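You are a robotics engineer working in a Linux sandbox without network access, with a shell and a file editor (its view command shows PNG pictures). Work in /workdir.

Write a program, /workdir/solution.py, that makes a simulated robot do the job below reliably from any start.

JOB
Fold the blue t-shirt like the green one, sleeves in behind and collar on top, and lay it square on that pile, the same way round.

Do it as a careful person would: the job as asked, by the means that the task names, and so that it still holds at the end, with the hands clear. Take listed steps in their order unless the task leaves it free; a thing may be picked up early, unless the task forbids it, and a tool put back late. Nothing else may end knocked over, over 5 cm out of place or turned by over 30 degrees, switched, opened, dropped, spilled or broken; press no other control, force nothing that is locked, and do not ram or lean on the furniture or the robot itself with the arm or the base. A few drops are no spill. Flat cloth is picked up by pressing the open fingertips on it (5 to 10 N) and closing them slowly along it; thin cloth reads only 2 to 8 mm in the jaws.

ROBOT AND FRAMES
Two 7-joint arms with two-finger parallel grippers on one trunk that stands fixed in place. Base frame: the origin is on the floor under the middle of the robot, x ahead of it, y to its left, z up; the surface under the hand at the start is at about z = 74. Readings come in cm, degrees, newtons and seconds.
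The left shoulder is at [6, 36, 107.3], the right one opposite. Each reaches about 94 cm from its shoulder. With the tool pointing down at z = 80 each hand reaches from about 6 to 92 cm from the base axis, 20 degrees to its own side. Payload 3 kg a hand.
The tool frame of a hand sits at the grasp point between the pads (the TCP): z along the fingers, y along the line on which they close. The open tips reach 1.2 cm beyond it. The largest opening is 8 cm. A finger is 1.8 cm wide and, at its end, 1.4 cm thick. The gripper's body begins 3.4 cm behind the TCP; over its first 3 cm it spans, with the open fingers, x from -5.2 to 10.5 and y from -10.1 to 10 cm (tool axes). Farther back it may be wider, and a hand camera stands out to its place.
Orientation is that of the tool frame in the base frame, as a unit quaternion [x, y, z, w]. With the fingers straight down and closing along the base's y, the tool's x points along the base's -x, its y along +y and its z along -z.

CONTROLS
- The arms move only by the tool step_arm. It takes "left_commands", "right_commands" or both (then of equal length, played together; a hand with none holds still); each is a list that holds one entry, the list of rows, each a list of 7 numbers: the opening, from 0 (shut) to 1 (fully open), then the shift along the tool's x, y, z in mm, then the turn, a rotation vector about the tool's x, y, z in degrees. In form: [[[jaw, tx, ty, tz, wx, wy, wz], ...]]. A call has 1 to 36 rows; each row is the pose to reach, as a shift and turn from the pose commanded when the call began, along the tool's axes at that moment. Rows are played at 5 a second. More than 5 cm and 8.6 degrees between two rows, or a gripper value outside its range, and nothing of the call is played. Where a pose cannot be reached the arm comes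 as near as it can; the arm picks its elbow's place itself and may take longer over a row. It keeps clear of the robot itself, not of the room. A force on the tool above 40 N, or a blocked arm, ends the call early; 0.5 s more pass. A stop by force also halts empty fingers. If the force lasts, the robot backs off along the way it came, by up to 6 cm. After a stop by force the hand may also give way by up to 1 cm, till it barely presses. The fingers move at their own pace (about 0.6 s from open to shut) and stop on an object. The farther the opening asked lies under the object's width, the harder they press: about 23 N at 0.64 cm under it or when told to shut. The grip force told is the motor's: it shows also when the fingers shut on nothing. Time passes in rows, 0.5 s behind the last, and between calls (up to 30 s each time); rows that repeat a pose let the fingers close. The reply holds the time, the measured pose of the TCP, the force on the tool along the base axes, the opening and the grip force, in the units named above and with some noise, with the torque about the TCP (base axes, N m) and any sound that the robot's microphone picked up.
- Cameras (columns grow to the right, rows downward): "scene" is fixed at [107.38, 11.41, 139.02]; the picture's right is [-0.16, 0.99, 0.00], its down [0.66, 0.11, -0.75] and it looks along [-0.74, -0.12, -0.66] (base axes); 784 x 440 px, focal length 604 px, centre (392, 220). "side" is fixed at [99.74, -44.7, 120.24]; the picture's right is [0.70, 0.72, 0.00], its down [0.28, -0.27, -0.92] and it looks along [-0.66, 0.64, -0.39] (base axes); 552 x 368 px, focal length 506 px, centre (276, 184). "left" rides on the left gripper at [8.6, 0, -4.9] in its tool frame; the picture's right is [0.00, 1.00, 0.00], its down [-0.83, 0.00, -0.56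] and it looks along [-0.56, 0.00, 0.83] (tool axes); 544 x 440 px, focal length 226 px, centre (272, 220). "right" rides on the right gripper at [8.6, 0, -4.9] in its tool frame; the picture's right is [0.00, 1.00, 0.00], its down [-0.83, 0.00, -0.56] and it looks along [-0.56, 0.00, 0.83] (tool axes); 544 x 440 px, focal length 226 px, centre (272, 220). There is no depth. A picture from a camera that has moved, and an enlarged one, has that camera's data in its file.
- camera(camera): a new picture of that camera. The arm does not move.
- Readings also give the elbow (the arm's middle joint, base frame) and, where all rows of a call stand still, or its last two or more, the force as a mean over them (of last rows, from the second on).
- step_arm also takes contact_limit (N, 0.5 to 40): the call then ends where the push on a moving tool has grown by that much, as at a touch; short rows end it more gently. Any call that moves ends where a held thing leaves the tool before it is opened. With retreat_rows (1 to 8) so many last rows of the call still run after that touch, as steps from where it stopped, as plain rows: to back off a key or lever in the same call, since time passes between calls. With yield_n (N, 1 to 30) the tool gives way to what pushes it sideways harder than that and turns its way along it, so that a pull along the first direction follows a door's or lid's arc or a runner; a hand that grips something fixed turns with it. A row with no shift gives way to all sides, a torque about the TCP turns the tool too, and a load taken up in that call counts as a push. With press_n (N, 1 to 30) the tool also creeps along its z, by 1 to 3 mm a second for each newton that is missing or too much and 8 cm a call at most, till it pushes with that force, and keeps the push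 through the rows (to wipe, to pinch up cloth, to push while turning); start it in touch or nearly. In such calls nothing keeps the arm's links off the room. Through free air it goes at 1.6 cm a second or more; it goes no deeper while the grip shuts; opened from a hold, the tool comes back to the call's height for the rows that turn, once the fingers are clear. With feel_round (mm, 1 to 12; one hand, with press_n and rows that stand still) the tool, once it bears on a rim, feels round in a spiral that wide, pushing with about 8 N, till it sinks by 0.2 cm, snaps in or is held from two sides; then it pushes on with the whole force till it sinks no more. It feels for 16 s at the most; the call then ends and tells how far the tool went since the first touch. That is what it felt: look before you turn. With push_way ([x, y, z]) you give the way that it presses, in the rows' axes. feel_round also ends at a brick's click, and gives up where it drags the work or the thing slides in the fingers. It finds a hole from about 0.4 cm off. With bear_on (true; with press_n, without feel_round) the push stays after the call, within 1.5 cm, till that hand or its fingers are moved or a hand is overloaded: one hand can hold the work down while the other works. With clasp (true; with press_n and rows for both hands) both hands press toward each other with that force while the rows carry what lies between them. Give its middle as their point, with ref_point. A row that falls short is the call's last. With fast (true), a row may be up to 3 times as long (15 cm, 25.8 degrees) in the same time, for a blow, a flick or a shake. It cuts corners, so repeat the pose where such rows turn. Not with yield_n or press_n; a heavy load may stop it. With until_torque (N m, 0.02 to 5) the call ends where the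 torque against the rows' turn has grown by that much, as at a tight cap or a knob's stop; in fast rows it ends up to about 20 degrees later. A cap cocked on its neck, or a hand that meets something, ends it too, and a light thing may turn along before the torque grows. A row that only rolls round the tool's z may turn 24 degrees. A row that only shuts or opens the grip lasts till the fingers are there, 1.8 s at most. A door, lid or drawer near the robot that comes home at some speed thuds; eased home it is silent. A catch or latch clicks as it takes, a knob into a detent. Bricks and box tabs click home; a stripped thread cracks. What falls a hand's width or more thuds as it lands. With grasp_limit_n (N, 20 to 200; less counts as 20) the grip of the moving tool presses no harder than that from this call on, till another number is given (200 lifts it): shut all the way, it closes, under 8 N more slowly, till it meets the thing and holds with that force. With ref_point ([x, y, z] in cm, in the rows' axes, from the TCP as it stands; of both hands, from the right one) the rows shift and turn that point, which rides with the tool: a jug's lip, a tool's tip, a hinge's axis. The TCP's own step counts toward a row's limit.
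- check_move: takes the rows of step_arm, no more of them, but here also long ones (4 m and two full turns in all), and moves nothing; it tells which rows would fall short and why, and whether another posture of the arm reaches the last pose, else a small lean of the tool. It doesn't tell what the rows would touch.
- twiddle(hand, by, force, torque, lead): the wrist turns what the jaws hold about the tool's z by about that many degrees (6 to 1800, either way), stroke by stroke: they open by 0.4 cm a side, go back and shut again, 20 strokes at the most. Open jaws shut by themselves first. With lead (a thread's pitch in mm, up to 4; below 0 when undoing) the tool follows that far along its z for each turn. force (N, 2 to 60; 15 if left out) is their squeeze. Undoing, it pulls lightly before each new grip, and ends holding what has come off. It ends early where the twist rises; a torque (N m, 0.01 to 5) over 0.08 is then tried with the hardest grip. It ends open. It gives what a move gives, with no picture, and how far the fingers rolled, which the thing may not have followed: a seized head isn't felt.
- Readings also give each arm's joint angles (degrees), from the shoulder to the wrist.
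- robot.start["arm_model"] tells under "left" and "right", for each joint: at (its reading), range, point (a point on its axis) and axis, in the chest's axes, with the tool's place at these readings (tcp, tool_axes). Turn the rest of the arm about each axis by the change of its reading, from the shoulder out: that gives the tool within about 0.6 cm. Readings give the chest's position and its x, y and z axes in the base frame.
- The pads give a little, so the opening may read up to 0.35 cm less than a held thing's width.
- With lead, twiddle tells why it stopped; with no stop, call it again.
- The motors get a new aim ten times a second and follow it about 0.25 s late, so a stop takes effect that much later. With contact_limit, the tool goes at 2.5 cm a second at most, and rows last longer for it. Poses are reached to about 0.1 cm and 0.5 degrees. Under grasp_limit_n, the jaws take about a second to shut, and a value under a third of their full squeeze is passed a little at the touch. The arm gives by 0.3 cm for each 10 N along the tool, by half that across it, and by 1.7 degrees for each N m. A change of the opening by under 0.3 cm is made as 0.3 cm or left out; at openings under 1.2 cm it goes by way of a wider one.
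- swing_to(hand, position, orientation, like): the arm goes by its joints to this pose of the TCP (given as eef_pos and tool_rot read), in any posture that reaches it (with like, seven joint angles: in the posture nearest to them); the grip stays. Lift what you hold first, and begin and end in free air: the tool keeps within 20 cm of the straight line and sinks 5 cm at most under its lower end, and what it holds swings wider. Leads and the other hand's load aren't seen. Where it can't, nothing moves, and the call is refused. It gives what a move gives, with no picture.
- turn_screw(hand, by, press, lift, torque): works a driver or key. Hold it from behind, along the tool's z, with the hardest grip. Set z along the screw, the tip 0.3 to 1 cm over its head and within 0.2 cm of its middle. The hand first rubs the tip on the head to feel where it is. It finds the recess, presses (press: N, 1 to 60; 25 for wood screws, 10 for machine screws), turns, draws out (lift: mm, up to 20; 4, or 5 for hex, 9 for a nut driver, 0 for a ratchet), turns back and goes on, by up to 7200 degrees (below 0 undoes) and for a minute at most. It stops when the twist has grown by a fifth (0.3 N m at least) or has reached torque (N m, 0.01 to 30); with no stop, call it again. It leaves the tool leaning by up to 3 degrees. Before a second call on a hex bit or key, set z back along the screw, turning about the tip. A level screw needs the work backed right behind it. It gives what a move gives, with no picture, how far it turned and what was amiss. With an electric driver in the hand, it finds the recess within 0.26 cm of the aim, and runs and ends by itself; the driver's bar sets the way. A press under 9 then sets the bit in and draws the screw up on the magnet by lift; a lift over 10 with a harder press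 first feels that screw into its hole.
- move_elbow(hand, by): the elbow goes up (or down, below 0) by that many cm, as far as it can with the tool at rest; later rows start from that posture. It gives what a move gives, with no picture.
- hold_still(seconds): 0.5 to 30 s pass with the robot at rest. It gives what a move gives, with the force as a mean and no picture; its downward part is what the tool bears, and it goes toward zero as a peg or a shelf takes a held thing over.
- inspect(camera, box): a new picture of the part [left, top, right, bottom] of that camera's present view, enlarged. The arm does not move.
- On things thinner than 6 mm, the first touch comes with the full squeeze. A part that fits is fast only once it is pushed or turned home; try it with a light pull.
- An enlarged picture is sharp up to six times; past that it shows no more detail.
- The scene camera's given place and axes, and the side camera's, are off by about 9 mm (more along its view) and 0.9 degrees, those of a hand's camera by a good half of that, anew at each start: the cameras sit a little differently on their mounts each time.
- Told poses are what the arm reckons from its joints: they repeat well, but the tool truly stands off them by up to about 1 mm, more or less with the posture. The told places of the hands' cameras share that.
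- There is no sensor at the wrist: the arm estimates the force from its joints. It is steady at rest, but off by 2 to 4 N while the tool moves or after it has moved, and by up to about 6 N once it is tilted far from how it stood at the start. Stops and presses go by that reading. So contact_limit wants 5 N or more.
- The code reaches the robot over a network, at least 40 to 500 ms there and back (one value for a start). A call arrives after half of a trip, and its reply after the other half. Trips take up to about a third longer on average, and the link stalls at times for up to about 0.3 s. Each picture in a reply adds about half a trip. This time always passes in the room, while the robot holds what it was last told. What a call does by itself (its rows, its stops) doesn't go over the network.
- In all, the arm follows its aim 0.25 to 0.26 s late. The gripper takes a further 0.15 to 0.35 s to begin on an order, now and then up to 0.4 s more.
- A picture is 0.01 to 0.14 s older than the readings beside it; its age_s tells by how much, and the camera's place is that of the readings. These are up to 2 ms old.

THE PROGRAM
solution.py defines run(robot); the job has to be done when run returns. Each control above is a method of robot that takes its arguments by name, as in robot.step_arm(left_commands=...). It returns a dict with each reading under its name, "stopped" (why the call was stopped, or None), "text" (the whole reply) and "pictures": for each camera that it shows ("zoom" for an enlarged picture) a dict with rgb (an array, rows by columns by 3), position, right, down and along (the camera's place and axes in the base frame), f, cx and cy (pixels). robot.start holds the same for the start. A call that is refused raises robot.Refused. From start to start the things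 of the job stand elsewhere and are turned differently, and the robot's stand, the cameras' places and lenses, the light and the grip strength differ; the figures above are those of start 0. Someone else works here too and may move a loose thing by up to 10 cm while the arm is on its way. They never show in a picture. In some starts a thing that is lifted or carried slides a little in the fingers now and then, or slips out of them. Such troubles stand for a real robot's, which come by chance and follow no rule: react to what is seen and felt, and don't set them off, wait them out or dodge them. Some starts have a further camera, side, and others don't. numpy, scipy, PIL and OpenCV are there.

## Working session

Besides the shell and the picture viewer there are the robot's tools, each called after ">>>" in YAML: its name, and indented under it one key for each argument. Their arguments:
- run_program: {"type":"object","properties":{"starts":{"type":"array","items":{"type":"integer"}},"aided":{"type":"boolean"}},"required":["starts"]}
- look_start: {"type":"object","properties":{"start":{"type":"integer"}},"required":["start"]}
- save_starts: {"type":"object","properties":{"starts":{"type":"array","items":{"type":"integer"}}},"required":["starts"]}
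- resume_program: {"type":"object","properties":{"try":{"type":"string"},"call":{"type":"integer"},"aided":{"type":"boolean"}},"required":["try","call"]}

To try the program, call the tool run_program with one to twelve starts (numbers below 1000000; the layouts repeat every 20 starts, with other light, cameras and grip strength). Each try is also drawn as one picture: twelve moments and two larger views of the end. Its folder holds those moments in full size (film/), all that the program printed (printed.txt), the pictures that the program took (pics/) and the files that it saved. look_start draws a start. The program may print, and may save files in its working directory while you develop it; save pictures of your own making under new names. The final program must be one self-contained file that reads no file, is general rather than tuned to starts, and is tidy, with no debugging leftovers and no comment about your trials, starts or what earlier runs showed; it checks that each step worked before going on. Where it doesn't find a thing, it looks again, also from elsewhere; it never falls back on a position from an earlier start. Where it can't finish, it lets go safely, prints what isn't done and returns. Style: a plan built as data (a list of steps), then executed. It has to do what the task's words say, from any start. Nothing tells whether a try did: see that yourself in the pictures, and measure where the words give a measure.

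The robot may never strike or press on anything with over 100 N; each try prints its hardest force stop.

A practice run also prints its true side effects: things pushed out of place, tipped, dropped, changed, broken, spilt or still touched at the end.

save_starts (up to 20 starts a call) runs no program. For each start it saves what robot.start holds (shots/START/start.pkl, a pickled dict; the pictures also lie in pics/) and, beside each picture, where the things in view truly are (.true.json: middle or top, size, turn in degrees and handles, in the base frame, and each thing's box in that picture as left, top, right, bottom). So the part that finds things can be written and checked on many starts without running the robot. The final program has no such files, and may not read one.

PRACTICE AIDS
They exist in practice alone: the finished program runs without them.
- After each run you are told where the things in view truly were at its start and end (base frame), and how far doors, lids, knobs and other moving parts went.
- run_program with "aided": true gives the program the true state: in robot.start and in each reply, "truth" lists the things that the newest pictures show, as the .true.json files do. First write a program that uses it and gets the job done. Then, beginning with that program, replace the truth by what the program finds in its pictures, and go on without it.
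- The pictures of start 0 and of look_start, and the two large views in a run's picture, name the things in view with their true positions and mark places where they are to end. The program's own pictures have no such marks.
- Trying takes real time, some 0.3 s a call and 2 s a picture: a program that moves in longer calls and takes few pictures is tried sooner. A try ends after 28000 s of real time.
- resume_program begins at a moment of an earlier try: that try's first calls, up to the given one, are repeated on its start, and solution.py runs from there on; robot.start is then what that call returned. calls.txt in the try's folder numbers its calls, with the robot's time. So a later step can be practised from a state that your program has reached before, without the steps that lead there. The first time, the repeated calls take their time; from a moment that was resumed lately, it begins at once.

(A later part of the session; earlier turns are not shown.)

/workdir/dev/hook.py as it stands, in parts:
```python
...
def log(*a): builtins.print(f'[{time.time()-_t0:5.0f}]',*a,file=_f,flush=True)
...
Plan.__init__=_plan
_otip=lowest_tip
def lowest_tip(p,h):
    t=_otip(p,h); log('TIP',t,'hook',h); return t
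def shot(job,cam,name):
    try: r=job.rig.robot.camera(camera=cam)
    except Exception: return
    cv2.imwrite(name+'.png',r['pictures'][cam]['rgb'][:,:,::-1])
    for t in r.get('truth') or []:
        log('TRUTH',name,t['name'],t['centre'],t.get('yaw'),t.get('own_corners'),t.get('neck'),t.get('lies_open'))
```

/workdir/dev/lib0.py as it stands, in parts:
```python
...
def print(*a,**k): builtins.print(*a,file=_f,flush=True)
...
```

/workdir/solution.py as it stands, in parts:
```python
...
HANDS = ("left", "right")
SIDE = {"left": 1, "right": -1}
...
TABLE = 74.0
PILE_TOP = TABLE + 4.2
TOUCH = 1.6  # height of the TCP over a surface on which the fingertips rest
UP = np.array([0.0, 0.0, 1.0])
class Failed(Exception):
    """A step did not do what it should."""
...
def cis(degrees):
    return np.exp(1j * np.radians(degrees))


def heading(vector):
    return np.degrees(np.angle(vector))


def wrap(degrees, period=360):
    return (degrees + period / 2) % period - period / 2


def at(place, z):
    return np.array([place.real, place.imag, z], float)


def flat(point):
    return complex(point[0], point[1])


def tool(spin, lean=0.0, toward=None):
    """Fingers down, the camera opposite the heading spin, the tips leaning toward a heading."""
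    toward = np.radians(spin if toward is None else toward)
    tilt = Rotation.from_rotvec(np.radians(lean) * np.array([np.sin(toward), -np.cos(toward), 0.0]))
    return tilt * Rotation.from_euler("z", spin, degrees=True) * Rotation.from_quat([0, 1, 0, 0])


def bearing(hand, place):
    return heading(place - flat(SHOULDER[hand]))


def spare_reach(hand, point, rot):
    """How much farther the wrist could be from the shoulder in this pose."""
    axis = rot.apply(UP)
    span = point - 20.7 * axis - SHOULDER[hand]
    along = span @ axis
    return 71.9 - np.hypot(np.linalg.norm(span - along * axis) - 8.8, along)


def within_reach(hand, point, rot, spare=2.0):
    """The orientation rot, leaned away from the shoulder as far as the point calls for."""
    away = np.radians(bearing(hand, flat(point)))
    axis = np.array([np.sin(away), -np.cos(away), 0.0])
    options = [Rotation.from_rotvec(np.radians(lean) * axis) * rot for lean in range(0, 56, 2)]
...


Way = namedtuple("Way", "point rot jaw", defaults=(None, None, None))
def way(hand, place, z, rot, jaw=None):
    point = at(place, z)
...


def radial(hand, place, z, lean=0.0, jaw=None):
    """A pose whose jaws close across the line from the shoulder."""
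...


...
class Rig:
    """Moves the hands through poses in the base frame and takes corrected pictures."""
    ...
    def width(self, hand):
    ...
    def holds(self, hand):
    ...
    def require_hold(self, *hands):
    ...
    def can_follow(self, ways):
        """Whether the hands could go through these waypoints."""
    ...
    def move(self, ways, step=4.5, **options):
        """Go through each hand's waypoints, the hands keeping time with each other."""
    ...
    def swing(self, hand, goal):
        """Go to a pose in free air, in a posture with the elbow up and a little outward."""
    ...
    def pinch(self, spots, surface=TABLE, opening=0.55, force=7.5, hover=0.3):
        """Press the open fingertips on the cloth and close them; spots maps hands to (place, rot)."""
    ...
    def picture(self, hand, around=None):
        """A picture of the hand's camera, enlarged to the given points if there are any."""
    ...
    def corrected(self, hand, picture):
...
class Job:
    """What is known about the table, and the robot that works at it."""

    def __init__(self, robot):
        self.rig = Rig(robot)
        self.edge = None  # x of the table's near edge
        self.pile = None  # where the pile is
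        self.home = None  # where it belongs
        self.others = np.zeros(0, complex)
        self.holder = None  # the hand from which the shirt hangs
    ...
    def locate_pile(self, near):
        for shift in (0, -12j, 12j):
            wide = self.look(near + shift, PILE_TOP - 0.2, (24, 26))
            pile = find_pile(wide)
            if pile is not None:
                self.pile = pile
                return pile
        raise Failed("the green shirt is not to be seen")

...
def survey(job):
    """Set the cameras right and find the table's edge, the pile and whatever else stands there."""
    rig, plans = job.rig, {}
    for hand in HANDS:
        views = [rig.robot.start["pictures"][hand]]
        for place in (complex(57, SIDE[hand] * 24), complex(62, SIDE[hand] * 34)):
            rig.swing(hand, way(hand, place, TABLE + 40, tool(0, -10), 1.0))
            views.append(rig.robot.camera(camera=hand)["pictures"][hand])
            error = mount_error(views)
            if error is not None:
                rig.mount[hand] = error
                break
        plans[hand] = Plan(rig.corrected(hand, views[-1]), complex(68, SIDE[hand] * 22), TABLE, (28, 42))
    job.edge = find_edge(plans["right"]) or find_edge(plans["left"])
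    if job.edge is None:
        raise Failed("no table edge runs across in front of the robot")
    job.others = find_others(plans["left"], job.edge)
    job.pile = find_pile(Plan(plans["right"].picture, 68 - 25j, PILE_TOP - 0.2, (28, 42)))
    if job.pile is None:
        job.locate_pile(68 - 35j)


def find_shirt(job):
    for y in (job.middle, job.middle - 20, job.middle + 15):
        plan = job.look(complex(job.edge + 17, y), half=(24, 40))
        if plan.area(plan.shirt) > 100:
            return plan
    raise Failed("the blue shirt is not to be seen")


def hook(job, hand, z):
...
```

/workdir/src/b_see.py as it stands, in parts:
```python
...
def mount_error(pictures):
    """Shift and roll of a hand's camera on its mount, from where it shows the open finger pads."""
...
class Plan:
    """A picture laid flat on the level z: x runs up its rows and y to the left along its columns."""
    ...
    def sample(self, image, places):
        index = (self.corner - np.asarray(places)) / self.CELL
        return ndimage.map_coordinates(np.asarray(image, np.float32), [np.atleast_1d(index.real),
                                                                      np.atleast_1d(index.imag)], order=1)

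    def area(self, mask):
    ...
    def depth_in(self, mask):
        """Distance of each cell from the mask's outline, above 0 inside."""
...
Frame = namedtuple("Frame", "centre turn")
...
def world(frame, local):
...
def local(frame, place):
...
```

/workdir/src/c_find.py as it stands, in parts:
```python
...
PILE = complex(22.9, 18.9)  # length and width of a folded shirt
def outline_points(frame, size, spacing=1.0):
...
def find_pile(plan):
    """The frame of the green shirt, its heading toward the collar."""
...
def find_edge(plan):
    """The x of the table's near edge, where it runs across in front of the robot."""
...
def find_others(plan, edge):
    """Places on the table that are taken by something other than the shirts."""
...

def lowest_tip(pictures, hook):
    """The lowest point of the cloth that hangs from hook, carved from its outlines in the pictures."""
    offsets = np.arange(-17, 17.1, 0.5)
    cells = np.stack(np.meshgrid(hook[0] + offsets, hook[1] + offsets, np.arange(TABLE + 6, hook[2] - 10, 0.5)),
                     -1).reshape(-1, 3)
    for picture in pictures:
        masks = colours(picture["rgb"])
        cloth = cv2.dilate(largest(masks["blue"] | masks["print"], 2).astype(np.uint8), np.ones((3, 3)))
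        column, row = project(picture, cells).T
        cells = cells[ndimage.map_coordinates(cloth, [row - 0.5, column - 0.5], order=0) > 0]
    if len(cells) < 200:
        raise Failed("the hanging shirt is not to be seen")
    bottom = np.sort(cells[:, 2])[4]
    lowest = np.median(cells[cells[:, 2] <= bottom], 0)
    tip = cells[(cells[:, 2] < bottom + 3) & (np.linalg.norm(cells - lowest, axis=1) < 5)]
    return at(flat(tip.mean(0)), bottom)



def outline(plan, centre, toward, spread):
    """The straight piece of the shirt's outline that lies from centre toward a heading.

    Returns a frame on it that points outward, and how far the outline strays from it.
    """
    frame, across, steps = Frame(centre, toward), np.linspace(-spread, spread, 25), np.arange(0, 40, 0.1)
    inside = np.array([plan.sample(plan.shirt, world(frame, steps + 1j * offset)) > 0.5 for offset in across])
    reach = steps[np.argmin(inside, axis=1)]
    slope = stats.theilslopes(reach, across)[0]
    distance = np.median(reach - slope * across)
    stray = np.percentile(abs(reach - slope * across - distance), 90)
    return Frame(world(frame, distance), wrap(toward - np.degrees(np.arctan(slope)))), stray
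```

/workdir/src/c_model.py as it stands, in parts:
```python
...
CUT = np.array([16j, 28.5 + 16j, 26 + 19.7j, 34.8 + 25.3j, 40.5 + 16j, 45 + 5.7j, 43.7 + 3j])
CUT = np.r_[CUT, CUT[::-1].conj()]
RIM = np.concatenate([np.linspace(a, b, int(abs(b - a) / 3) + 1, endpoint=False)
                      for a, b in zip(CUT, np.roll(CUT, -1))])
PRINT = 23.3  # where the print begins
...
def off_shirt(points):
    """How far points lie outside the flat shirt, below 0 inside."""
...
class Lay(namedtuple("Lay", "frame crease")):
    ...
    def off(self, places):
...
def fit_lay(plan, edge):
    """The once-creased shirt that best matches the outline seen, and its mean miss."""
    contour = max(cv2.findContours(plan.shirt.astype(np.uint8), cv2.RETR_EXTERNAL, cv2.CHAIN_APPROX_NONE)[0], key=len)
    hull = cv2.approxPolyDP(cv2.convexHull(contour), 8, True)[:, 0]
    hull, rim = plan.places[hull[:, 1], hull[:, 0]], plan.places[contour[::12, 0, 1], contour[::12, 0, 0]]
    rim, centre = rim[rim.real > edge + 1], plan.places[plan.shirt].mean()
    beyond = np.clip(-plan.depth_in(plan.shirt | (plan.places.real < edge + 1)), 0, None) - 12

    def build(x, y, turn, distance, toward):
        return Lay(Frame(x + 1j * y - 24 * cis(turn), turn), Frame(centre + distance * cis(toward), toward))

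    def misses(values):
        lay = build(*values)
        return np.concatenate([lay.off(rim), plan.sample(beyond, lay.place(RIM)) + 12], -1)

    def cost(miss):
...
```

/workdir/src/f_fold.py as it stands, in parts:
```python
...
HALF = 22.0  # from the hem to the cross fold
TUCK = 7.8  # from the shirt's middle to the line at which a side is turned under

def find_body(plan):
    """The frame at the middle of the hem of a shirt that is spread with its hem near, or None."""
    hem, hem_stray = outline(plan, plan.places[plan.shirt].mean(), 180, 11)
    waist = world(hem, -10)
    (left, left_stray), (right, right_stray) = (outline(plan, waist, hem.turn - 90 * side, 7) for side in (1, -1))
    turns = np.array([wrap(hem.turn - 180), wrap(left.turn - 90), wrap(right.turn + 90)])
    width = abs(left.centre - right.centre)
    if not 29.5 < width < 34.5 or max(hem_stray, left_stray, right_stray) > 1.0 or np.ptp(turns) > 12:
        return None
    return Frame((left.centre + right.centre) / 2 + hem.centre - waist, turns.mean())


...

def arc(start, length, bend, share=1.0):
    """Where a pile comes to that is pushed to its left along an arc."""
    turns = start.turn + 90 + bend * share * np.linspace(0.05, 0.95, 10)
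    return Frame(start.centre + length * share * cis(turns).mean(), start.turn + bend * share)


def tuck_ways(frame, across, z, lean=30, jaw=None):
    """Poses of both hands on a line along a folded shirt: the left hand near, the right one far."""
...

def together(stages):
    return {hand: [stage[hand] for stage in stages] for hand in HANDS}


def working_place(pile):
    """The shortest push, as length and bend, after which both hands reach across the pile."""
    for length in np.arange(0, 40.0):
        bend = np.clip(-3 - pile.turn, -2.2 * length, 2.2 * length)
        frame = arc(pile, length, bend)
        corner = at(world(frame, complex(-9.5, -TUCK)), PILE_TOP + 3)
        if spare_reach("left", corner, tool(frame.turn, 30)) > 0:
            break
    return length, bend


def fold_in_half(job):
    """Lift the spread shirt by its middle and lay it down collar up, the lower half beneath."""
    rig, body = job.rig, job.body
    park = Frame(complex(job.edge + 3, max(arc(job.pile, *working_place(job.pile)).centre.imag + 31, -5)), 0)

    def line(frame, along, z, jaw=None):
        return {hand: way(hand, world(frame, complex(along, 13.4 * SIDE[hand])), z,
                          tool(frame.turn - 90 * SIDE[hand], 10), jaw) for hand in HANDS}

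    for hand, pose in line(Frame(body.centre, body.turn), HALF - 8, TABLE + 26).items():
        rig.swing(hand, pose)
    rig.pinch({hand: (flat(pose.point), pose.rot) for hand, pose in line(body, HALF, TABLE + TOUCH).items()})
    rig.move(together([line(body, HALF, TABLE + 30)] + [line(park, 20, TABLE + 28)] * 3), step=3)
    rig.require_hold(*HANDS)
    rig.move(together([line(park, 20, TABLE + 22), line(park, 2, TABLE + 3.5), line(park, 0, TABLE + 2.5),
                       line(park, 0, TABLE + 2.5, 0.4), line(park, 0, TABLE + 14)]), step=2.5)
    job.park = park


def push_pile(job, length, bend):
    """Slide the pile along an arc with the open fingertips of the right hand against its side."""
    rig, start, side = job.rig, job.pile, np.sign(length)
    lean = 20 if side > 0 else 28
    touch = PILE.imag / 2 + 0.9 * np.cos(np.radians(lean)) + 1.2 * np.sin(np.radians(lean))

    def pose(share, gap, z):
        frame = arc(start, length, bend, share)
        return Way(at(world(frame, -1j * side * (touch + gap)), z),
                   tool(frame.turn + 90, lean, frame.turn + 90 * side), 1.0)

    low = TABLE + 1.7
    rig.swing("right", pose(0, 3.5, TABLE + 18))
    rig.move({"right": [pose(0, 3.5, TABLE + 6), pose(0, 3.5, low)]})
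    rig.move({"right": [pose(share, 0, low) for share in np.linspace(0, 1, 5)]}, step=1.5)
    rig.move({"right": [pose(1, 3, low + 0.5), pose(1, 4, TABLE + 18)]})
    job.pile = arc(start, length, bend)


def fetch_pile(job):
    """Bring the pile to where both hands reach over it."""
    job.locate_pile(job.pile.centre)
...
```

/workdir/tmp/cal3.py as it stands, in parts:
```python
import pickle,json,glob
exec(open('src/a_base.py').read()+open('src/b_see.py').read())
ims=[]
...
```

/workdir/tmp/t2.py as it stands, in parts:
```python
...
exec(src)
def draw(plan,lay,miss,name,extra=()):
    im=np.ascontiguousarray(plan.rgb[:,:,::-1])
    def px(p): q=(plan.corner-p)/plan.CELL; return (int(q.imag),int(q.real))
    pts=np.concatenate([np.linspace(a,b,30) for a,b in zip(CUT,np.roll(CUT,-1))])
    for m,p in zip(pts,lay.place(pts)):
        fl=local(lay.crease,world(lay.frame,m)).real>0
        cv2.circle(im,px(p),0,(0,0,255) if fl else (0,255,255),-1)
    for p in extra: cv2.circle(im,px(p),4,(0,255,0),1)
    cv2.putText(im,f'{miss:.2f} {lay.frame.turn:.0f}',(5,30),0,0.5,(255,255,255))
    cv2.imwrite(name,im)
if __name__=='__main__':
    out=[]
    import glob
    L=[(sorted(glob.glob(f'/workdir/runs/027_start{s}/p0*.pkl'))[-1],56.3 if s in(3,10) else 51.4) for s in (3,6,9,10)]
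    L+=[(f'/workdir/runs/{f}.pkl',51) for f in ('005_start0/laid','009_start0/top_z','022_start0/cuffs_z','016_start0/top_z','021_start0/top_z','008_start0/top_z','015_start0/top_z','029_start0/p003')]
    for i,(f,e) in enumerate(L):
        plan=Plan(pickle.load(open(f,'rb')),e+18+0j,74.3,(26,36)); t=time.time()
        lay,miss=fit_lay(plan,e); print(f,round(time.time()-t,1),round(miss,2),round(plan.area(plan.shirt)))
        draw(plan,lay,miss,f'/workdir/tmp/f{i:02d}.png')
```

```bash
cd /workdir && python3 - <<'E'
s=open('src/c_find.py').read()
old=s[s.index("def lowest_tip("):s.index("def outline(plan")]
s=s.replace(old,'')
open('src/c_find.py','w').write(s)

s=open('src/c_model.py').read()
s=s.replace('''    rim, centre = rim[rim.real > edge + 1], plan.places[plan.shirt].mean()
    beyond = np.clip(-plan.depth_in(plan.shirt | (plan.places.real < edge + 1)), 0, None) - 12
''','''    centre, floor = plan.places[plan.shirt].mean(), np.where(rim.real > edge + 1, -np.inf, 0)
    past_edge = plan.places.real < edge + 1
    hanging = past_edge & ndimage.binary_dilation((plan.shirt & past_edge).any(0), iterations=10)
    beyond = np.clip(-plan.depth_in(plan.shirt | hanging), 0, None) - 12
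    beyond[plan.places.real < edge - 3] = -12
''')
s=s.replace("np.concatenate([lay.off(rim), plan","np.concatenate([np.maximum(lay.off(rim), floor), plan")
s=s.replace('''    beyond = np.clip(-plan.depth_in(plan.shirt | hanging), 0, None) - 12
    beyond[plan.places.real < edge - 3] = -12
''','''    beyond = np.clip(-plan.depth_in(plan.shirt | hanging), 0, None)
''').replace("plan.sample(beyond, lay.place(RIM)) + 12","plan.sample(beyond, lay.place(RIM))")
s+='''

def upper_corner_misses(lay, places, side):
    """For each place, how far the cloth that a pinch there would catch is from a shoulder and its sleeve."""
    seam = np.linspace(complex(38.5, 14 * side), complex(35, 21 * side), 8)
    extra = 0.12 * abs(np.arange(8) - 4)
    layers = lay.layers(places)
    present = [off_shirt(points) < 0.5 for points in layers]
    misses = [np.where(there, (abs(points[:, None] - seam) + extra).min(1), 0)
              for points, there in zip(layers, present)]
    return np.where(np.any(present, 0), np.maximum(*misses), 99)


def find_body(plan, lay, edge):
    """The frame at the middle of the hem of a shirt whose body lies flat with the hem near, or None."""
    if abs(lay.frame.turn) > 25:
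        return None
    low = max(2.0, local(lay.frame, complex(edge, lay.frame.centre.imag)).real + 2 + 0.3 * abs(lay.frame.turn))
    if low > 17:
        return None
    waist = world(lay.frame, (low + 23) / 2)
    (left, left_stray), (right, right_stray) = (
        outline(plan, waist, lay.frame.turn + 90 * side, (23 - low) / 2) for side in (1, -1))
    turns = np.array([wrap(left.turn - 90), wrap(right.turn + 90)])
    if not 29.8 < abs(left.centre - right.centre) < 34.5 or max(left_stray, right_stray) > 0.8 or np.ptp(turns) > 10:
        return None
    middle = Frame((left.centre + right.centre) / 2, turns.mean())
    hem, stray = outline(plan, middle.centre, middle.turn + 180, 11)
    if hem.centre.real > edge + 1.5 and (stray > 1.2 or abs(wrap(hem.turn - middle.turn - 180)) > 8):
        return None
    along = local(middle, lay.frame.centre).real
    if plan.area(plan.print) > 1.5:
        along = np.percentile(local(middle, plan.places[plan.print]).real, 0.5) - PRINT
    return Frame(world(middle, along), middle.turn)


def find_half(plan):
    """The frame at the middle of the cross fold of a shirt that is folded in half, or None."""
    if plan.area(plan.print) < 25:
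        return None
    fold, stray = outline(plan, plan.places[plan.print].mean(), 180, 12)
    frame = Frame(fold.centre, wrap(fold.turn - 180))
    length = np.percentile(local(frame, plan.places[plan.shirt]).real, 99.9)
    if stray > 1.0 or abs(frame.turn) > 20 or abs(length - PILE.real) > 2.2:
        return None
    return frame
'''
open('src/c_model.py','w').write(s)

s=open('src/b_see.py').read()
s=s.replace("np.atleast_1d(index.imag)], order=1)","np.atleast_1d(index.imag)], order=1, mode=\"nearest\")")
s=s.replace('''        return ndimage.map_coordinates(np.asarray(image, np.float32), [np.atleast_1d(index.real),
                                                                      np.atleast_1d(index.imag)], order=1, mode="nearest")''','''        return ndimage.map_coordinates(np.asarray(image, np.float32), [index.real, index.imag],
                                       order=1, mode="nearest")''')
open('src/b_see.py','w').write(s)
E
cat > src/d_unfold.py <<'E'


# ---------------------------------------------------------------- the job

Grip = namedtuple("Grip", "place rot")


class Job:
    """What is known about the table, and the robot that works at it."""

    def __init__(self, robot):
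        self.rig = Rig(robot)
        self.edge = None  # x of the table's near edge
        self.pile = None  # where the pile is
        self.home = None  # where it belongs, while it stands elsewhere
        self.others = np.zeros(0, complex)  # places taken by other things
        self.body = None  # the hem of the spread shirt
        self.half = None  # the middle of the shirt folded in half

    @property
    def free_from(self):
        """The y at which the free stretch of table begins, left of the pile."""
        return outline_points(self.pile, PILE).imag.max()

    @property
    def middle(self):
        """The y round which the shirt is spread."""
        low = self.free_from + 26
        beside = self.others.imag[self.others.imag > low - 15]
        high = beside.min() - 26 if len(beside) else low + 100
        return np.clip(0, low, high) if low < high else (low + high) / 2

    def rest(self, hand):
        self.rig.swing(hand, radial(hand, complex(44, SIDE[hand] * 42), 106))

    def look(self, place, z=TABLE + 0.3, half=(22, 32)):
        """A plan of the table round a place, as the right hand sees it from above."""
        rig = self.rig
        if not rig.holds("left") and (rig.point("left")[0] > 48 or rig.point("left")[1] < place.imag + 25):
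            self.rest("left")
        rig.swing("right", way("right", place - 9, TABLE + 38, tool(0, -10), 1.0))
        corners = [at(place + complex(a * half[0], b * half[1]), z) for a in (-1, 1) for b in (-1, 1)]
        return Plan(rig.picture("right", corners), place, z, half)

    def locate_pile(self, near):
        for shift in (0, -12j, 12j):
            pile = find_pile(self.look(near + shift, PILE_TOP - 0.2, (24, 26)))
            if pile is not None:
                self.pile = pile
                return
        raise Failed("the green shirt is not to be seen")

    def locate_shirt(self):
        """A plan that shows the whole of the blue shirt."""
        place = complex(self.edge + 19, self.middle)
        for shift in (0, -20j, 15j, 0):
            plan = self.look(place + shift, half=(26, 40))
            if plan.area(plan.shirt) < 100:
                continue
            middle = plan.places[plan.shirt].imag.mean()
            if abs(middle - (place + shift).imag) < 14:
                return plan
            return self.look(complex(place.real, np.clip(middle, -45, 22)), half=(26, 40))
        raise Failed("the blue shirt is not to be seen")

    def is_clear(self, point, rot):
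        """Whether a hand in this pose keeps off the table, the pile and the other things."""
        body = hand_points(point, rot)
        for places, top in ((outline_points(self.pile, PILE), PILE_TOP + 0.3), (self.others, TABLE + 5.6)):
            low = body[body[:, 2] < top]
            if len(places) and len(low) and abs((low[:, 0] + 1j * low[:, 1])[:, None] - places).min() < 1.3:
                return False
        return body[:, 2].min() > TABLE - 0.5


def hand_points(point, rot):
    """Points on the underside of a hand: its body, its camera and its open fingertips."""
    grid = [(x, y, -3.4) for x in (-4, 0, 4) for y in np.arange(-10, 11, 2.5)]
    grid += [(x, y, -3.4) for x in (7, 10.5) for y in (-2, 2)] + [(0, y, 1.2) for y in (-3.5, 0, 3.5)]
    return point + rot.apply(grid)


def together(stages):
    return {hand: [stage[hand] for stage in stages] for hand in stages[0]}


def survey(job):
    """Set the cameras right and find the table's edge, the pile and whatever else stands there."""
    rig, plans = job.rig, {}
    for hand in HANDS:
        views = [rig.robot.start["pictures"][hand]]
        for place in (complex(57, SIDE[hand] * 24), complex(62, SIDE[hand] * 34)):
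            rig.swing(hand, way(hand, place, TABLE + 40, tool(0, -10), 1.0))
            views.append(rig.robot.camera(camera=hand)["pictures"][hand])
            error = mount_error(views)
            if error is not None:
                rig.mount[hand] = error
                break
        plans[hand] = Plan(rig.corrected(hand, views[-1]), complex(68, SIDE[hand] * 22), TABLE, (28, 42))
    job.edge = find_edge(plans["right"]) or find_edge(plans["left"])
    if job.edge is None:
        raise Failed("no table edge runs across in front of the robot")
    job.others = find_others(plans["left"], job.edge)
    job.pile = find_pile(Plan(plans["right"].picture, 68 - 25j, PILE_TOP - 0.2, (28, 42)))
    if job.pile is None:
        job.locate_pile(68 - 35j)


# ---------------------------------------------------------------- pinching

def grips(job, plan, hand, miss, spins, surface=TABLE):
    """Ways to pinch the shirt with both fingertips on it, best first; miss rates places, spins maps spin to cost."""
    depth = plan.depth_in(plan.shirt & (plan.places.real > job.edge + 0.3))
    places = plan.places[::3, ::3][depth[::3, ::3] > 0.8]
    misses, found = miss(places), []
    for spin, spin_cost in spins.items():
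        support = np.min([plan.sample(depth, places + 2.8j * side * cis(spin)) for side in (1, -1)], 0)
        costs = misses + spin_cost + 3 * np.clip(1.2 - support, 0, None)
        for index in np.argsort(costs)[:400:2]:
            point = at(places[index], surface + TOUCH)
            rots = (tool(spin, lean) for lean in (0, 10, 20))
            rot = next((rot for rot in rots if spare_reach(hand, point, rot) > 1), None)
            if rot is not None and job.is_clear(point, rot):
                found.append((costs[index], Grip(places[index], rot)))
                break
    if not found:
        raise Failed(f"the {hand} hand finds no place to pinch")
    return sorted(found, key=lambda option: option[0])


def spins_round(hand, place, wanted=None):
    """Spins that the wrist allows at a place, each with a cost for how far it is from the one wanted."""
    away = bearing(hand, place)
    spins = away - SIDE[hand] * np.arange(-60, 121, 15)
    return {spin: abs(spin - (away if wanted is None else wanted)) / (200 if wanted is None else 45) for spin in spins}


def take(job, spots, surface=TABLE, least=0.08, opening=0.55, hover=0.3):
    """Pinch and lift a little; a hand that caught less cloth than the least width tries again."""
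    rig, open_spots = job.rig, dict(spots)
    for attempt in range(3):
        rig.pinch(open_spots, surface, opening + 0.07 * attempt, 7.5 + attempt, hover)
        rig.move({hand: [Way(at(spot.place, surface + 5.5))] for hand, spot in open_spots.items()},
                 step=2.5, may_stop=True)
        enough = least if attempt < 2 else 0.6 * least
        open_spots = {hand: spot for hand, spot in spots.items() if rig.width(hand) < enough}
        if not open_spots:
            return
        release(rig, open_spots if attempt < 2 else spots, surface + 2.5)
    raise Failed("the fingers did not catch the cloth")


def release(rig, hands, z=None, jaw=0.5):
    """Let go, at the height z if one is given, and lift the hands off."""
    ways = {}
    for hand in hands:
        point = rig.point(hand) if z is None else at(flat(rig.point(hand)), z)
        ways[hand] = [Way(point), Way(jaw=jaw), Way(point + 10 * UP, within_reach(hand, point + 10 * UP, rig.aim[hand][1]))]
    rig.move(ways, step=3)


def approach(job, spots):
    """Bring the hands over their spots, the right one first, since it is the one that looks."""
    for hand in sorted(spots, reverse=True):
        job.rig.swing(hand, way(hand, spots[hand].place, TABLE + 20, spots[hand].rot))


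# ---------------------------------------------------------------- spreading

def take_tip(job, plan, hand, tip):
    grip = grips(job, plan, hand, lambda places: abs(places - tip), spins_round(hand, tip))[0][1]
    if hand == "left":
        job.rest("right")
    approach(job, {hand: grip})
    take(job, {hand: grip}, hover=1.0)


def farthest(job, plan, origin):
    places = plan.places[plan.shirt & (plan.places.real > job.edge - 1)]
    return places[abs(places - origin).argmax()]


def lay_in_line(job, hand):
    """Let the shirt hang from one hand and lay it along the table, the held end toward that hand's side."""
    rig, x, start = job.rig, job.edge + 14, max(job.free_from + 3, -19)
    start, end = (start, start + 55) if hand == "left" else (start + 35, start + 5)
    here, rot = flat(rig.point(hand)), rig.aim[hand][1]
    rig.move({hand: [way(hand, here, max(TABLE + 22, rig.point(hand)[2]), rot),
                     radial(hand, complex(x, start), TABLE + 56, 45), Way(), Way()]})
    rig.require_hold(hand)
    rig.move({hand: [radial(hand, complex(x, end - 5 * SIDE[hand]), TABLE + 6), radial(hand, complex(x, end), TABLE + 5)]})
    rig.require_hold(hand)


def lay_out(job, span, depth):
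    """Stretch the shirt between the hands, lower it in front of the table and draw it up over the edge."""
    rig = job.rig

    def line(x, z, lean):
        return {hand: radial(hand, complex(job.edge + x, job.middle + SIDE[hand] * span / 2), z, lean)
                for hand in HANDS}

    rig.move(together([line(10, TABLE + 44, 30)]))
    rig.require_hold(*HANDS)
    rig.move(together([line(-5, TABLE + 40, 25), line(-7, TABLE + 9, 10), line(depth, TABLE + 7, 10)]))
    rig.require_hold(*HANDS)
    low = all(job.is_clear(rig.point(hand) - 3.5 * UP, rig.aim[hand][1]) for hand in HANDS)
    release(rig, HANDS, TABLE + 3.5 if low else None, 0.6)


def draw_out(job):
    """Lay the shirt in a line by one end after the other until two opposite corners are the ends; lay it out by these."""
    rig, plan = job.rig, job.locate_shirt()
    tip = farthest(job, plan, plan.places[plan.shirt].mean())
    for enough in (43, 42, 40, 36):
        take_tip(job, plan, "left", tip)
        lay_in_line(job, "left")
        held = flat(rig.point("left"))
        plan = job.look(held - 36j, half=(22, 32))
        tip = farthest(job, plan, held)
        log("LINE", abs(tip - held))
        if abs(tip - held) > enough:
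            take_tip(job, plan, "right", tip)
            lay_out(job, abs(flat(rig.point("right")) - held), 31)
            return
        release(rig, ["left"])
    raise Failed("the shirt stays tangled")


def take_upper_corners(job, plan, lay):
    """Pinch both shoulders or sleeves; returns the width of cloth between the hands."""
    places = plan.places[::3, ::3][plan.shirt[::3, ::3]]
    corners = {side: places[upper_corner_misses(lay, places, side).argmin()] for side in (1, -1)}
    sides = dict(zip(HANDS, sorted(corners, key=lambda side: -corners[side].imag)))
    slant = wrap(heading(corners[sides["left"]] - corners[sides["right"]]) - 90)
    options = {}
    for hand, side in sides.items():
        spins = spins_round(hand, corners[side], np.clip(slant - 12 * SIDE[hand], -60, 60))
        options[hand] = grips(job, plan, hand, lambda p, side=side: upper_corner_misses(lay, p, side), spins)
    pairs = sorted(((a + b, left, right) for a, left in options["left"] for b, right in options["right"]),
                   key=lambda pair: pair[0])
    for cost, *pair in pairs:
        bodies = [hand_points(at(grip.place, 0), grip.rot) for grip in pair]
        if np.linalg.norm(bodies[0][:, None] - bodies[1], axis=2).min() > 5 and abs(pair[0].place - pair[1].place) > 20:
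            break
    else:
        raise Failed("the upper corners lie too close together")
    log("CORNERS", cost, pair[0].place, pair[1].place, [np.round(lay.layers(np.array([g.place])),1).ravel() for g in pair])
    draw(plan, lay, cost, f"fit{_n[0]:03d}.png", [g.place for g in pair])
    if cost > 17:
        raise Failed("an upper corner is covered")
    spots = dict(zip(HANDS, pair))
    caught = [[point for point in np.ravel(lay.layers(np.array([grip.place]))) if off_shirt(np.array([point])) < 0.5]
              for grip in pair]
    approach(job, spots)
    take(job, spots)
    return min(abs(a - b) for a in caught[0] for b in caught[1])


def change_hands(job):
    """Put the two held corners down one behind the other and take each with the other hand."""
    rig, y = job.rig, max(job.free_from + 15, -6)
    far, near = complex(job.edge + 27, y), complex(job.edge + 5, y)

    def stage(left, right, z, spin):
        return {"left": way("left", left, z, tool(spin, 10)), "right": way("right", right, z, tool(0, 30))}

    rig.move(together([stage(near + 12 + 40j, near + 5 + 12j, TABLE + 42, -20),
                       stage(near + 16 + 27j, near + 2 + 8j, TABLE + 22, -50), stage(far, near, TABLE + 5, -90)]))
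    rig.require_hold(*HANDS)
    release(rig, HANDS, TABLE + 4)
    plan = job.look((far + near) / 2 + 4j)
    spots = {"left": grips(job, plan, "left", lambda places: abs(places - near), {0: 0})[0][1],
             "right": grips(job, plan, "right", lambda places: abs(places - far), {180: 0})[0][1]}
    spots["left"] = Grip(spots["left"].place, tool(0, 20))
    approach_in_line(job, spots)
    take(job, spots, hover=0.8)
    rig.move({"left": [radial("left", near + 2 + 8j, TABLE + 22, 20)], "right": [way("right", far - 8 - 16j, TABLE + 22, tool(90))]})


def approach_in_line(job, spots):
    """Bring the right hand over the far one of two spots and the left hand behind the near one."""
    rig = job.rig
    rig.swing("right", Way(at(complex(70, -25), TABLE + 26), tool(170)))
    rig.swing("left", way("left", spots["left"].place - 9 + 12j, TABLE + 26, spots["left"].rot))
    rig.move({"right": [way("right", spots["right"].place, TABLE + 14, spots["right"].rot)]})


def spread(job):
    """Lay the shirt out by its upper corners until its body is flat and its print is up."""
    for _ in range(5):
        plan = job.locate_shirt()
        lay, miss = fit_lay(plan, job.edge)
        job.body = find_body(plan, lay, job.edge)
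        log("LAY", lay, miss, job.body, plan.area(plan.print), plan.area(plan.shirt)); draw(plan, lay, miss, f"fit{_n[0]:03d}.png")
        face_up = plan.area(plan.print) > 1.5
        if job.body is not None and face_up:
            return
        if miss > 1.1:
            raise Failed("the shirt does not lie flat enough to tell its corners")
        span = take_upper_corners(job, plan, lay)
        if abs(lay.frame.turn) < 30 and not face_up:
            change_hands(job)
            span -= 3
        lay_out(job, span, min(33, 86 - job.edge))
    raise Failed("the shirt does not come to lie flat")
E
python3 - <<'E'
s=open('/workdir/src/f_fold.py').read()
old=s[s.index("def find_body("):s.index("def arc(")]
s=s.replace(old,'')
old=s[s.index("def together("):s.index("def working_place(")]
s=s.replace(old,'')
s=s[:s.index("def fold_in_half(")]+'''def fold_in_half(job):
    """Lift the spread shirt by its middle and lay it down collar up, the lower half beneath."""
    rig, body = job.rig, job.body
    park = Frame(complex(job.edge + 3, arc(job.pile, *working_place(job.pile)).centre.imag + 31), 0)

    def line(frame, along, z):
        return {hand: way(hand, world(frame, complex(along, 13.4 * SIDE[hand])), z,
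                          tool(frame.turn - 90 * SIDE[hand], 10)) for hand in HANDS}

    spots = {hand: Grip(flat(pose.point), pose.rot) for hand, pose in line(body, HALF, TABLE + TOUCH).items()}
    approach(job, spots)
    take(job, spots, least=0.22)
    rig.move(together([line(body, HALF, TABLE + 30)] + [line(park, 20, TABLE + 28)] * 3), step=3)
    rig.require_hold(*HANDS)
    rig.move(together([line(park, 20, TABLE + 22), line(park, 2, TABLE + 3.5), line(park, 0, TABLE + 2.5)]), step=2.5)
    release(rig, HANDS, jaw=0.4)
    job.half = Frame(world(park, 11), 0)
    locate_half(job)


def locate_half(job):
    fold = find_half(job.look(job.half.centre, TABLE + 0.7, (18, 30)))
    log("HALF", fold)
    if fold is None:
        raise Failed("the shirt is not folded in half neatly")
    job.half = Frame(world(fold, PILE.real / 2 + 0.4), fold.turn)


def push_pile(job, length, bend):
    """Slide the pile along an arc with the open fingertips of the right hand against its side."""
    rig, start, side = job.rig, job.pile, np.sign(length)
    lean = 20 if side > 0 else 28
    touch = PILE.imag / 2 + 0.9 * np.cos(np.radians(lean)) + 1.2 * np.sin(np.radians(lean))

    def pose(share, gap, z):
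        frame = arc(start, length, bend, share)
        return Way(at(world(frame, -1j * side * (touch + gap)), z),
                   tool(frame.turn + 90, lean, frame.turn + 90 * side), 1.0)

    low = TABLE + 1.7
    rig.swing("right", pose(0, 3.5, TABLE + 18))
    rig.move({"right": [pose(0, 3.5, TABLE + 9)]})
    rig.move({"right": [pose(0, 3.5, low)]}, step=1.2)
    rig.move({"right": [pose(share, 0, low) for share in np.linspace(0, 1, 5)]}, step=1.5)
    rig.move({"right": [pose(1, 3, low + 0.5), pose(1, 4, TABLE + 18)]})
    job.pile = arc(start, length, bend)


def fetch_pile(job):
    """Bring the pile to where both hands reach over it."""
    for _ in range(3):
        job.locate_pile(job.pile.centre)
        length, bend = working_place(job.pile)
        log("FETCH", job.pile, length, bend)
        if length < 3:
            return
        job.home = job.home or job.pile
        push_pile(job, length, bend)
    raise Failed("the pile does not come within reach")


def lay_on_pile(job):
    """Lift the shirt by its right side and lay it on the pile to and fro, so that both sides end beneath it."""
    locate_half(job)
    rig, pile, shirt = job.rig, job.pile, job.half
    spots = {hand: Grip(flat(pose.point), pose.rot) for hand, pose in tuck_ways(shirt, -TUCK, TABLE + TOUCH, 25).items()}
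    approach_in_line(job, spots)
    take(job, spots, least=0.52, opening=0.6)

    def over(across, height, lean):
        return tuck_ways(pile, across, PILE_TOP + height, lean)

    for high, low in ((35, 30), (45, 30), (45, 40), (55, 40), (65, 45)):
        carry = [tuck_ways(shirt, -TUCK + 3, TABLE + 22, low), tuck_ways(shirt, -TUCK, PILE_TOP + 35, high),
                 over(-5, 35, high)]
        lay = [over(-5, 31, high), over(12, 17, low), over(2, 12, low), over(-5.2, 5.5, low), over(-7.2, 3.8, low)]
        if rig.can_follow(together(carry + lay)):
            break
    rig.move(together(carry + carry[-1:] * 3), step=3)
    rig.require_hold(*HANDS)
    rig.move(together(lay), step=2)
    release(rig, HANDS, jaw=0.4)
    rig.move({"left": [way("left", world(pile, -22 + 20j), TABLE + 26, tool(pile.turn, 25))]})


def return_pile(job):
    """Slide the pile back to where it stood."""
    def miss(push):
        end = arc(job.pile, *push)
        return abs(end.centre - job.home.centre) ** 2 + (wrap(end.turn - job.home.turn) / 6) ** 2

    if job.home is not None:
        length, bend = optimize.minimize(miss, [0, 0], method="Powell").x
        if abs(length) > 1.5:
            push_pile(job, length, np.clip(bend, -3 * abs(length), 3 * abs(length)))
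        job.home = None


def check_shirt(job):
    job.look(job.pile.centre, PILE_TOP + 2, (20, 22)); shot(job, "right", "laid")


def let_go(job):
    """Lay down on the table whatever the hands hold, and lift them clear."""
    rig = job.rig
    keeper = next((hand for hand in HANDS if rig.holds(hand)), None)
    for hand in HANDS:
        if hand != keeper:
            point = rig.point(hand)
            rig.move({hand: [Way(jaw=0.6), way(hand, flat(point) + 8j * SIDE[hand], max(point[2], TABLE + 22), rig.aim[hand][1])]}, may_stop=True)
            job.rest(hand)
    if keeper is not None:
        lay_in_line(job, keeper)
        release(rig, [keeper])
        job.rest(keeper)


Step = namedtuple("Step", "name action back_to")

STEPS = [
    Step("look over the table", survey, None),
    Step("draw the shirt out by two opposite corners", draw_out, draw_out),
    Step("spread it with the print up", spread, draw_out),
    Step("fold it in half", fold_in_half, spread),
    Step("bring the pile within reach of both hands", fetch_pile, fetch_pile),
    Step("lay the shirt on the pile with the sleeves behind", lay_on_pile, None),
    Step("check the fold", check_shirt, None),
    Step("put the pile back", return_pile, None),
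    Step("check the fold", check_shirt, None),
]
SETBACKS = 3


def run(robot):
    job, index, setbacks = Job(robot), 0, 0
    while index < len(STEPS):
        step = STEPS[index]
        try:
            log("STEP", step.name)
            step.action(job)
            index += 1
        except Failed as failure:
            log("FAILED", step.name, failure); shot(job, "scene", f"fail{setbacks}")
            setbacks += 1
            try:
                let_go(job)
            except Failed as second:
                log("LET GO FAILED", second)
            if step.back_to is None or setbacks > SETBACKS:
                print(f"Not done: {step.name} ({failure}).")
                return
            index = [other.action for other in STEPS].index(step.back_to)
'''
open('/workdir/src/f_fold.py','w').write(s)
h=open('/workdir/dev/hook.py').read()
old=h[h.index("_otip=lowest_tip"):h.index("def shot(")]
h=h.replace(old,'''def draw(plan,lay,miss,name,extra=()):
    im=np.ascontiguousarray(plan.rgb[:,:,::-1])
    def px(p): q=(plan.corner-p)/plan.CELL; return (int(q.imag),int(q.real))
    pts=np.concatenate([np.linspace(a,b,30) for a,b in zip(CUT,np.roll(CUT,-1))])
    for m,p in zip(pts,lay.place(pts)):
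        fl=local(lay.crease,world(lay.frame,m)).real>0
        cv2.circle(im,px(p),0,(0,0,255) if fl else (0,255,255),-1)
    for p in extra: cv2.circle(im,px(p),4,(0,255,0),1)
    cv2.putText(im,f'{miss:.2f} {lay.frame.turn:.0f}',(5,30),0,0.5,(255,255,255))
    cv2.imwrite(name,im)
np.set_printoptions(legacy='1.25')
_ogrips=grips
def grips(job,plan,hand,*a,**k):
    r=_ogrips(job,plan,hand,*a,**k); c,g=r[0]
    im=cv2.imread(f'plan{_n[0]:03d}.png'); d=flat(g.rot.apply([0,1,0]))
    def px(p): q=(plan.corner-p)/plan.CELL; return (int(q.imag),int(q.real))
    cv2.line(im,px(g.place-2.8*d),px(g.place+2.8*d),(0,0,255),2); cv2.imwrite(f'plan{_n[0]:03d}.png',im)
    log('GRIP',hand,round(c,1),np.round(g.place,1),round(heading(d)-90)); return r
''')
h=h.replace("    for t in r.get('truth') or []:\n","    for t in r.get('truth') or []:\n      if 't-shirt' in t['name']:\n")
h+='''
_orun=run
def run(robot):
    try: _orun(robot)
    except Exception: log(traceback.format_exc())
'''
open('/workdir/dev/hook.py','w').write(h)
E
cat src/[a-f]_*.py dev/hook.py > solution.py; python3 -m pyflakes solution.py 2>/dev/null; cat > tmp/t3.py <<'E'
import pickle,sys,glob,os
sys.path.insert(0,'/workdir'); os.chdir('/workdir/tmp')
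import solution as S
from solution import *
class R: start={h+k:v for h in HANDS for k,v in (('_eef_pos',[50,0,100]),('_tool_rot',[0,1,0,0]),('_gripper_width',8))}
S.approach=lambda *a:None; S.take=lambda *a,**k:None
L=[(sorted(glob.glob(f'/workdir/runs/027_start{s}/p0*.pkl'))[-1],56.3 if s in(3,10) else 51.4) for s in (3,6,9,10)]
L+=[(f'/workdir/runs/{f}.pkl',51) for f in ('005_start0/laid','009_start0/top_z','022_start0/cuffs_z','016_start0/top_z','021_start0/top_z','008_start0/top_z','015_start0/top_z','029_start0/p003')]
for i,(f,e) in enumerate(L):
    S._n[0]=i
    plan=Plan(pickle.load(open(f,'rb')),e+18+0j,74.3,(26,36)); t=time.time()
    job=Job(R); job.edge=e; job.pile=Frame(70-40j,0)
    lay,miss=fit_lay(plan,e); print(i,round(miss,2),find_body(plan,lay,e),np.round(lay.frame.centre,1))
    try: print('  span',take_upper_corners(job,plan,lay),time.time()-t)
    except Failed as x: print('  ',x)
E
python3 tmp/t3.py; grep CORN tmp/log.txt; python3 tmp/v.py 4 1.3 tmp/fit0??.png
```

```text
0 0.33 None (100.7-17.8j)
   the upper corners lie too close together
1 0.47 None (96.1+21j)
  span 28.624465060503738 1.7881135940551758
2 0.4 None (98.9+14.3j)
  span 38.48552556804675 1.7119247913360596
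3 0.31 None (99.1+23.7j)
  span 33.94112549695428 1.8690927028656006
4 0.85 None (96+21.8j)
  span 32.786582621554196 1.526031494140625
5 0.35 Frame(centre=(49.89712005093351+4.8130737468998435j), turn=-0.43309857672468866) (48.4+4.7j)
  span 27.606520968785617 1.919569730758667
6 0.23 Frame(centre=(49.12475762058672+4.697022134624013j), turn=2.299660938077338) (49.1+4.5j)
  span 36.61966684720111 1.9432306289672852
7 0.57 None (99.1+6j)
  span 30.00599940011997 1.9624571800231934
8 0.38 None (85.9+3.1j)
  span 26.461292485439944 1.5999631881713867
9 0.6 None (70.3-9j)
   the right hand finds no place to pinch
10 0.44 None (54.1-18.8j)
   an upper corner is covered
11 0.75 None (30.5+6.3j)
  span 33.62142174269256 1.6252589225769043
[    3] CORNERS 4.9155141360497066 (63.00000000000001-2.4000000000000057j) (87-18j) [array([36.9-16.9j,  9.4+24.6j]), array([38.4+11.7j, 36.3+14.8j])]
[    5] CORNERS 3.137291723072924 (65.4-9j) (78.60000000000001-25.200000000000003j) [array([36.6-18.j , 13.7+24.6j]), array([44.4 +1.4j, 34.2+20.4j])]
[    7] CORNERS 0.681690602891065 (60.699999999999996+9.599999999999998j) (84.69999999999999-14.400000000000006j) [array([36.8-18.j , -3.1+27.7j]), array([37.5+15.9j, 30.6+23.8j])]
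[    8] CORNERS 1.2511787241867462 (56+14.399999999999999j) (74.6-12.600000000000001j) [array([36.5-18.1j, -5.3+18.1j]), array([37.8+14.6j, 26.9+24.1j])]
[   10] CORNERS 2.7377295908476347 (86.6+18.599999999999998j) (86-9j) [array([38. +14.7j, 33.1-49.9j]), array([37.9-12.9j, 37.2-22.6j])]
[   12] CORNERS 7.755168846051165 (81.2+23.4j) (82.4-13.200000000000003j) [array([33.1+17.j , 37.4+16.9j]), array([32.2-19.6j, 35.7-19.7j])]
[   14] CORNERS 1.0124646129431143 (60.8+20.4j) (61.4-9.600000000000001j) [array([ 38. -15.j , -28.6-15.1j]), array([ 37.9+15.j , -28.5+14.9j])]
[   16] CORNERS 14.05881333683617 (53+15j) (54.8-11.400000000000006j) [array([32.3-13.3j, 44.5+40.5j]), array([31.7+13.1j, 32.5+16.9j])]
[   20] CORNERS 19.143906368972562 (55.4+4.199999999999999j) (84.2-10.800000000000004j) [array([20.1+11.3j, 22.9+12.j ]), array([22.9-21.1j, 35.6-17.9j])]
[   22] CORNERS 4.023820826969639 (67.4+23.4j) (66.2-10.200000000000003j) [array([37.4+15.9j,  6.6+16.7j]), array([35.1-17.6j,  7.2-16.9j])]
(1014, 1872, 3)
```

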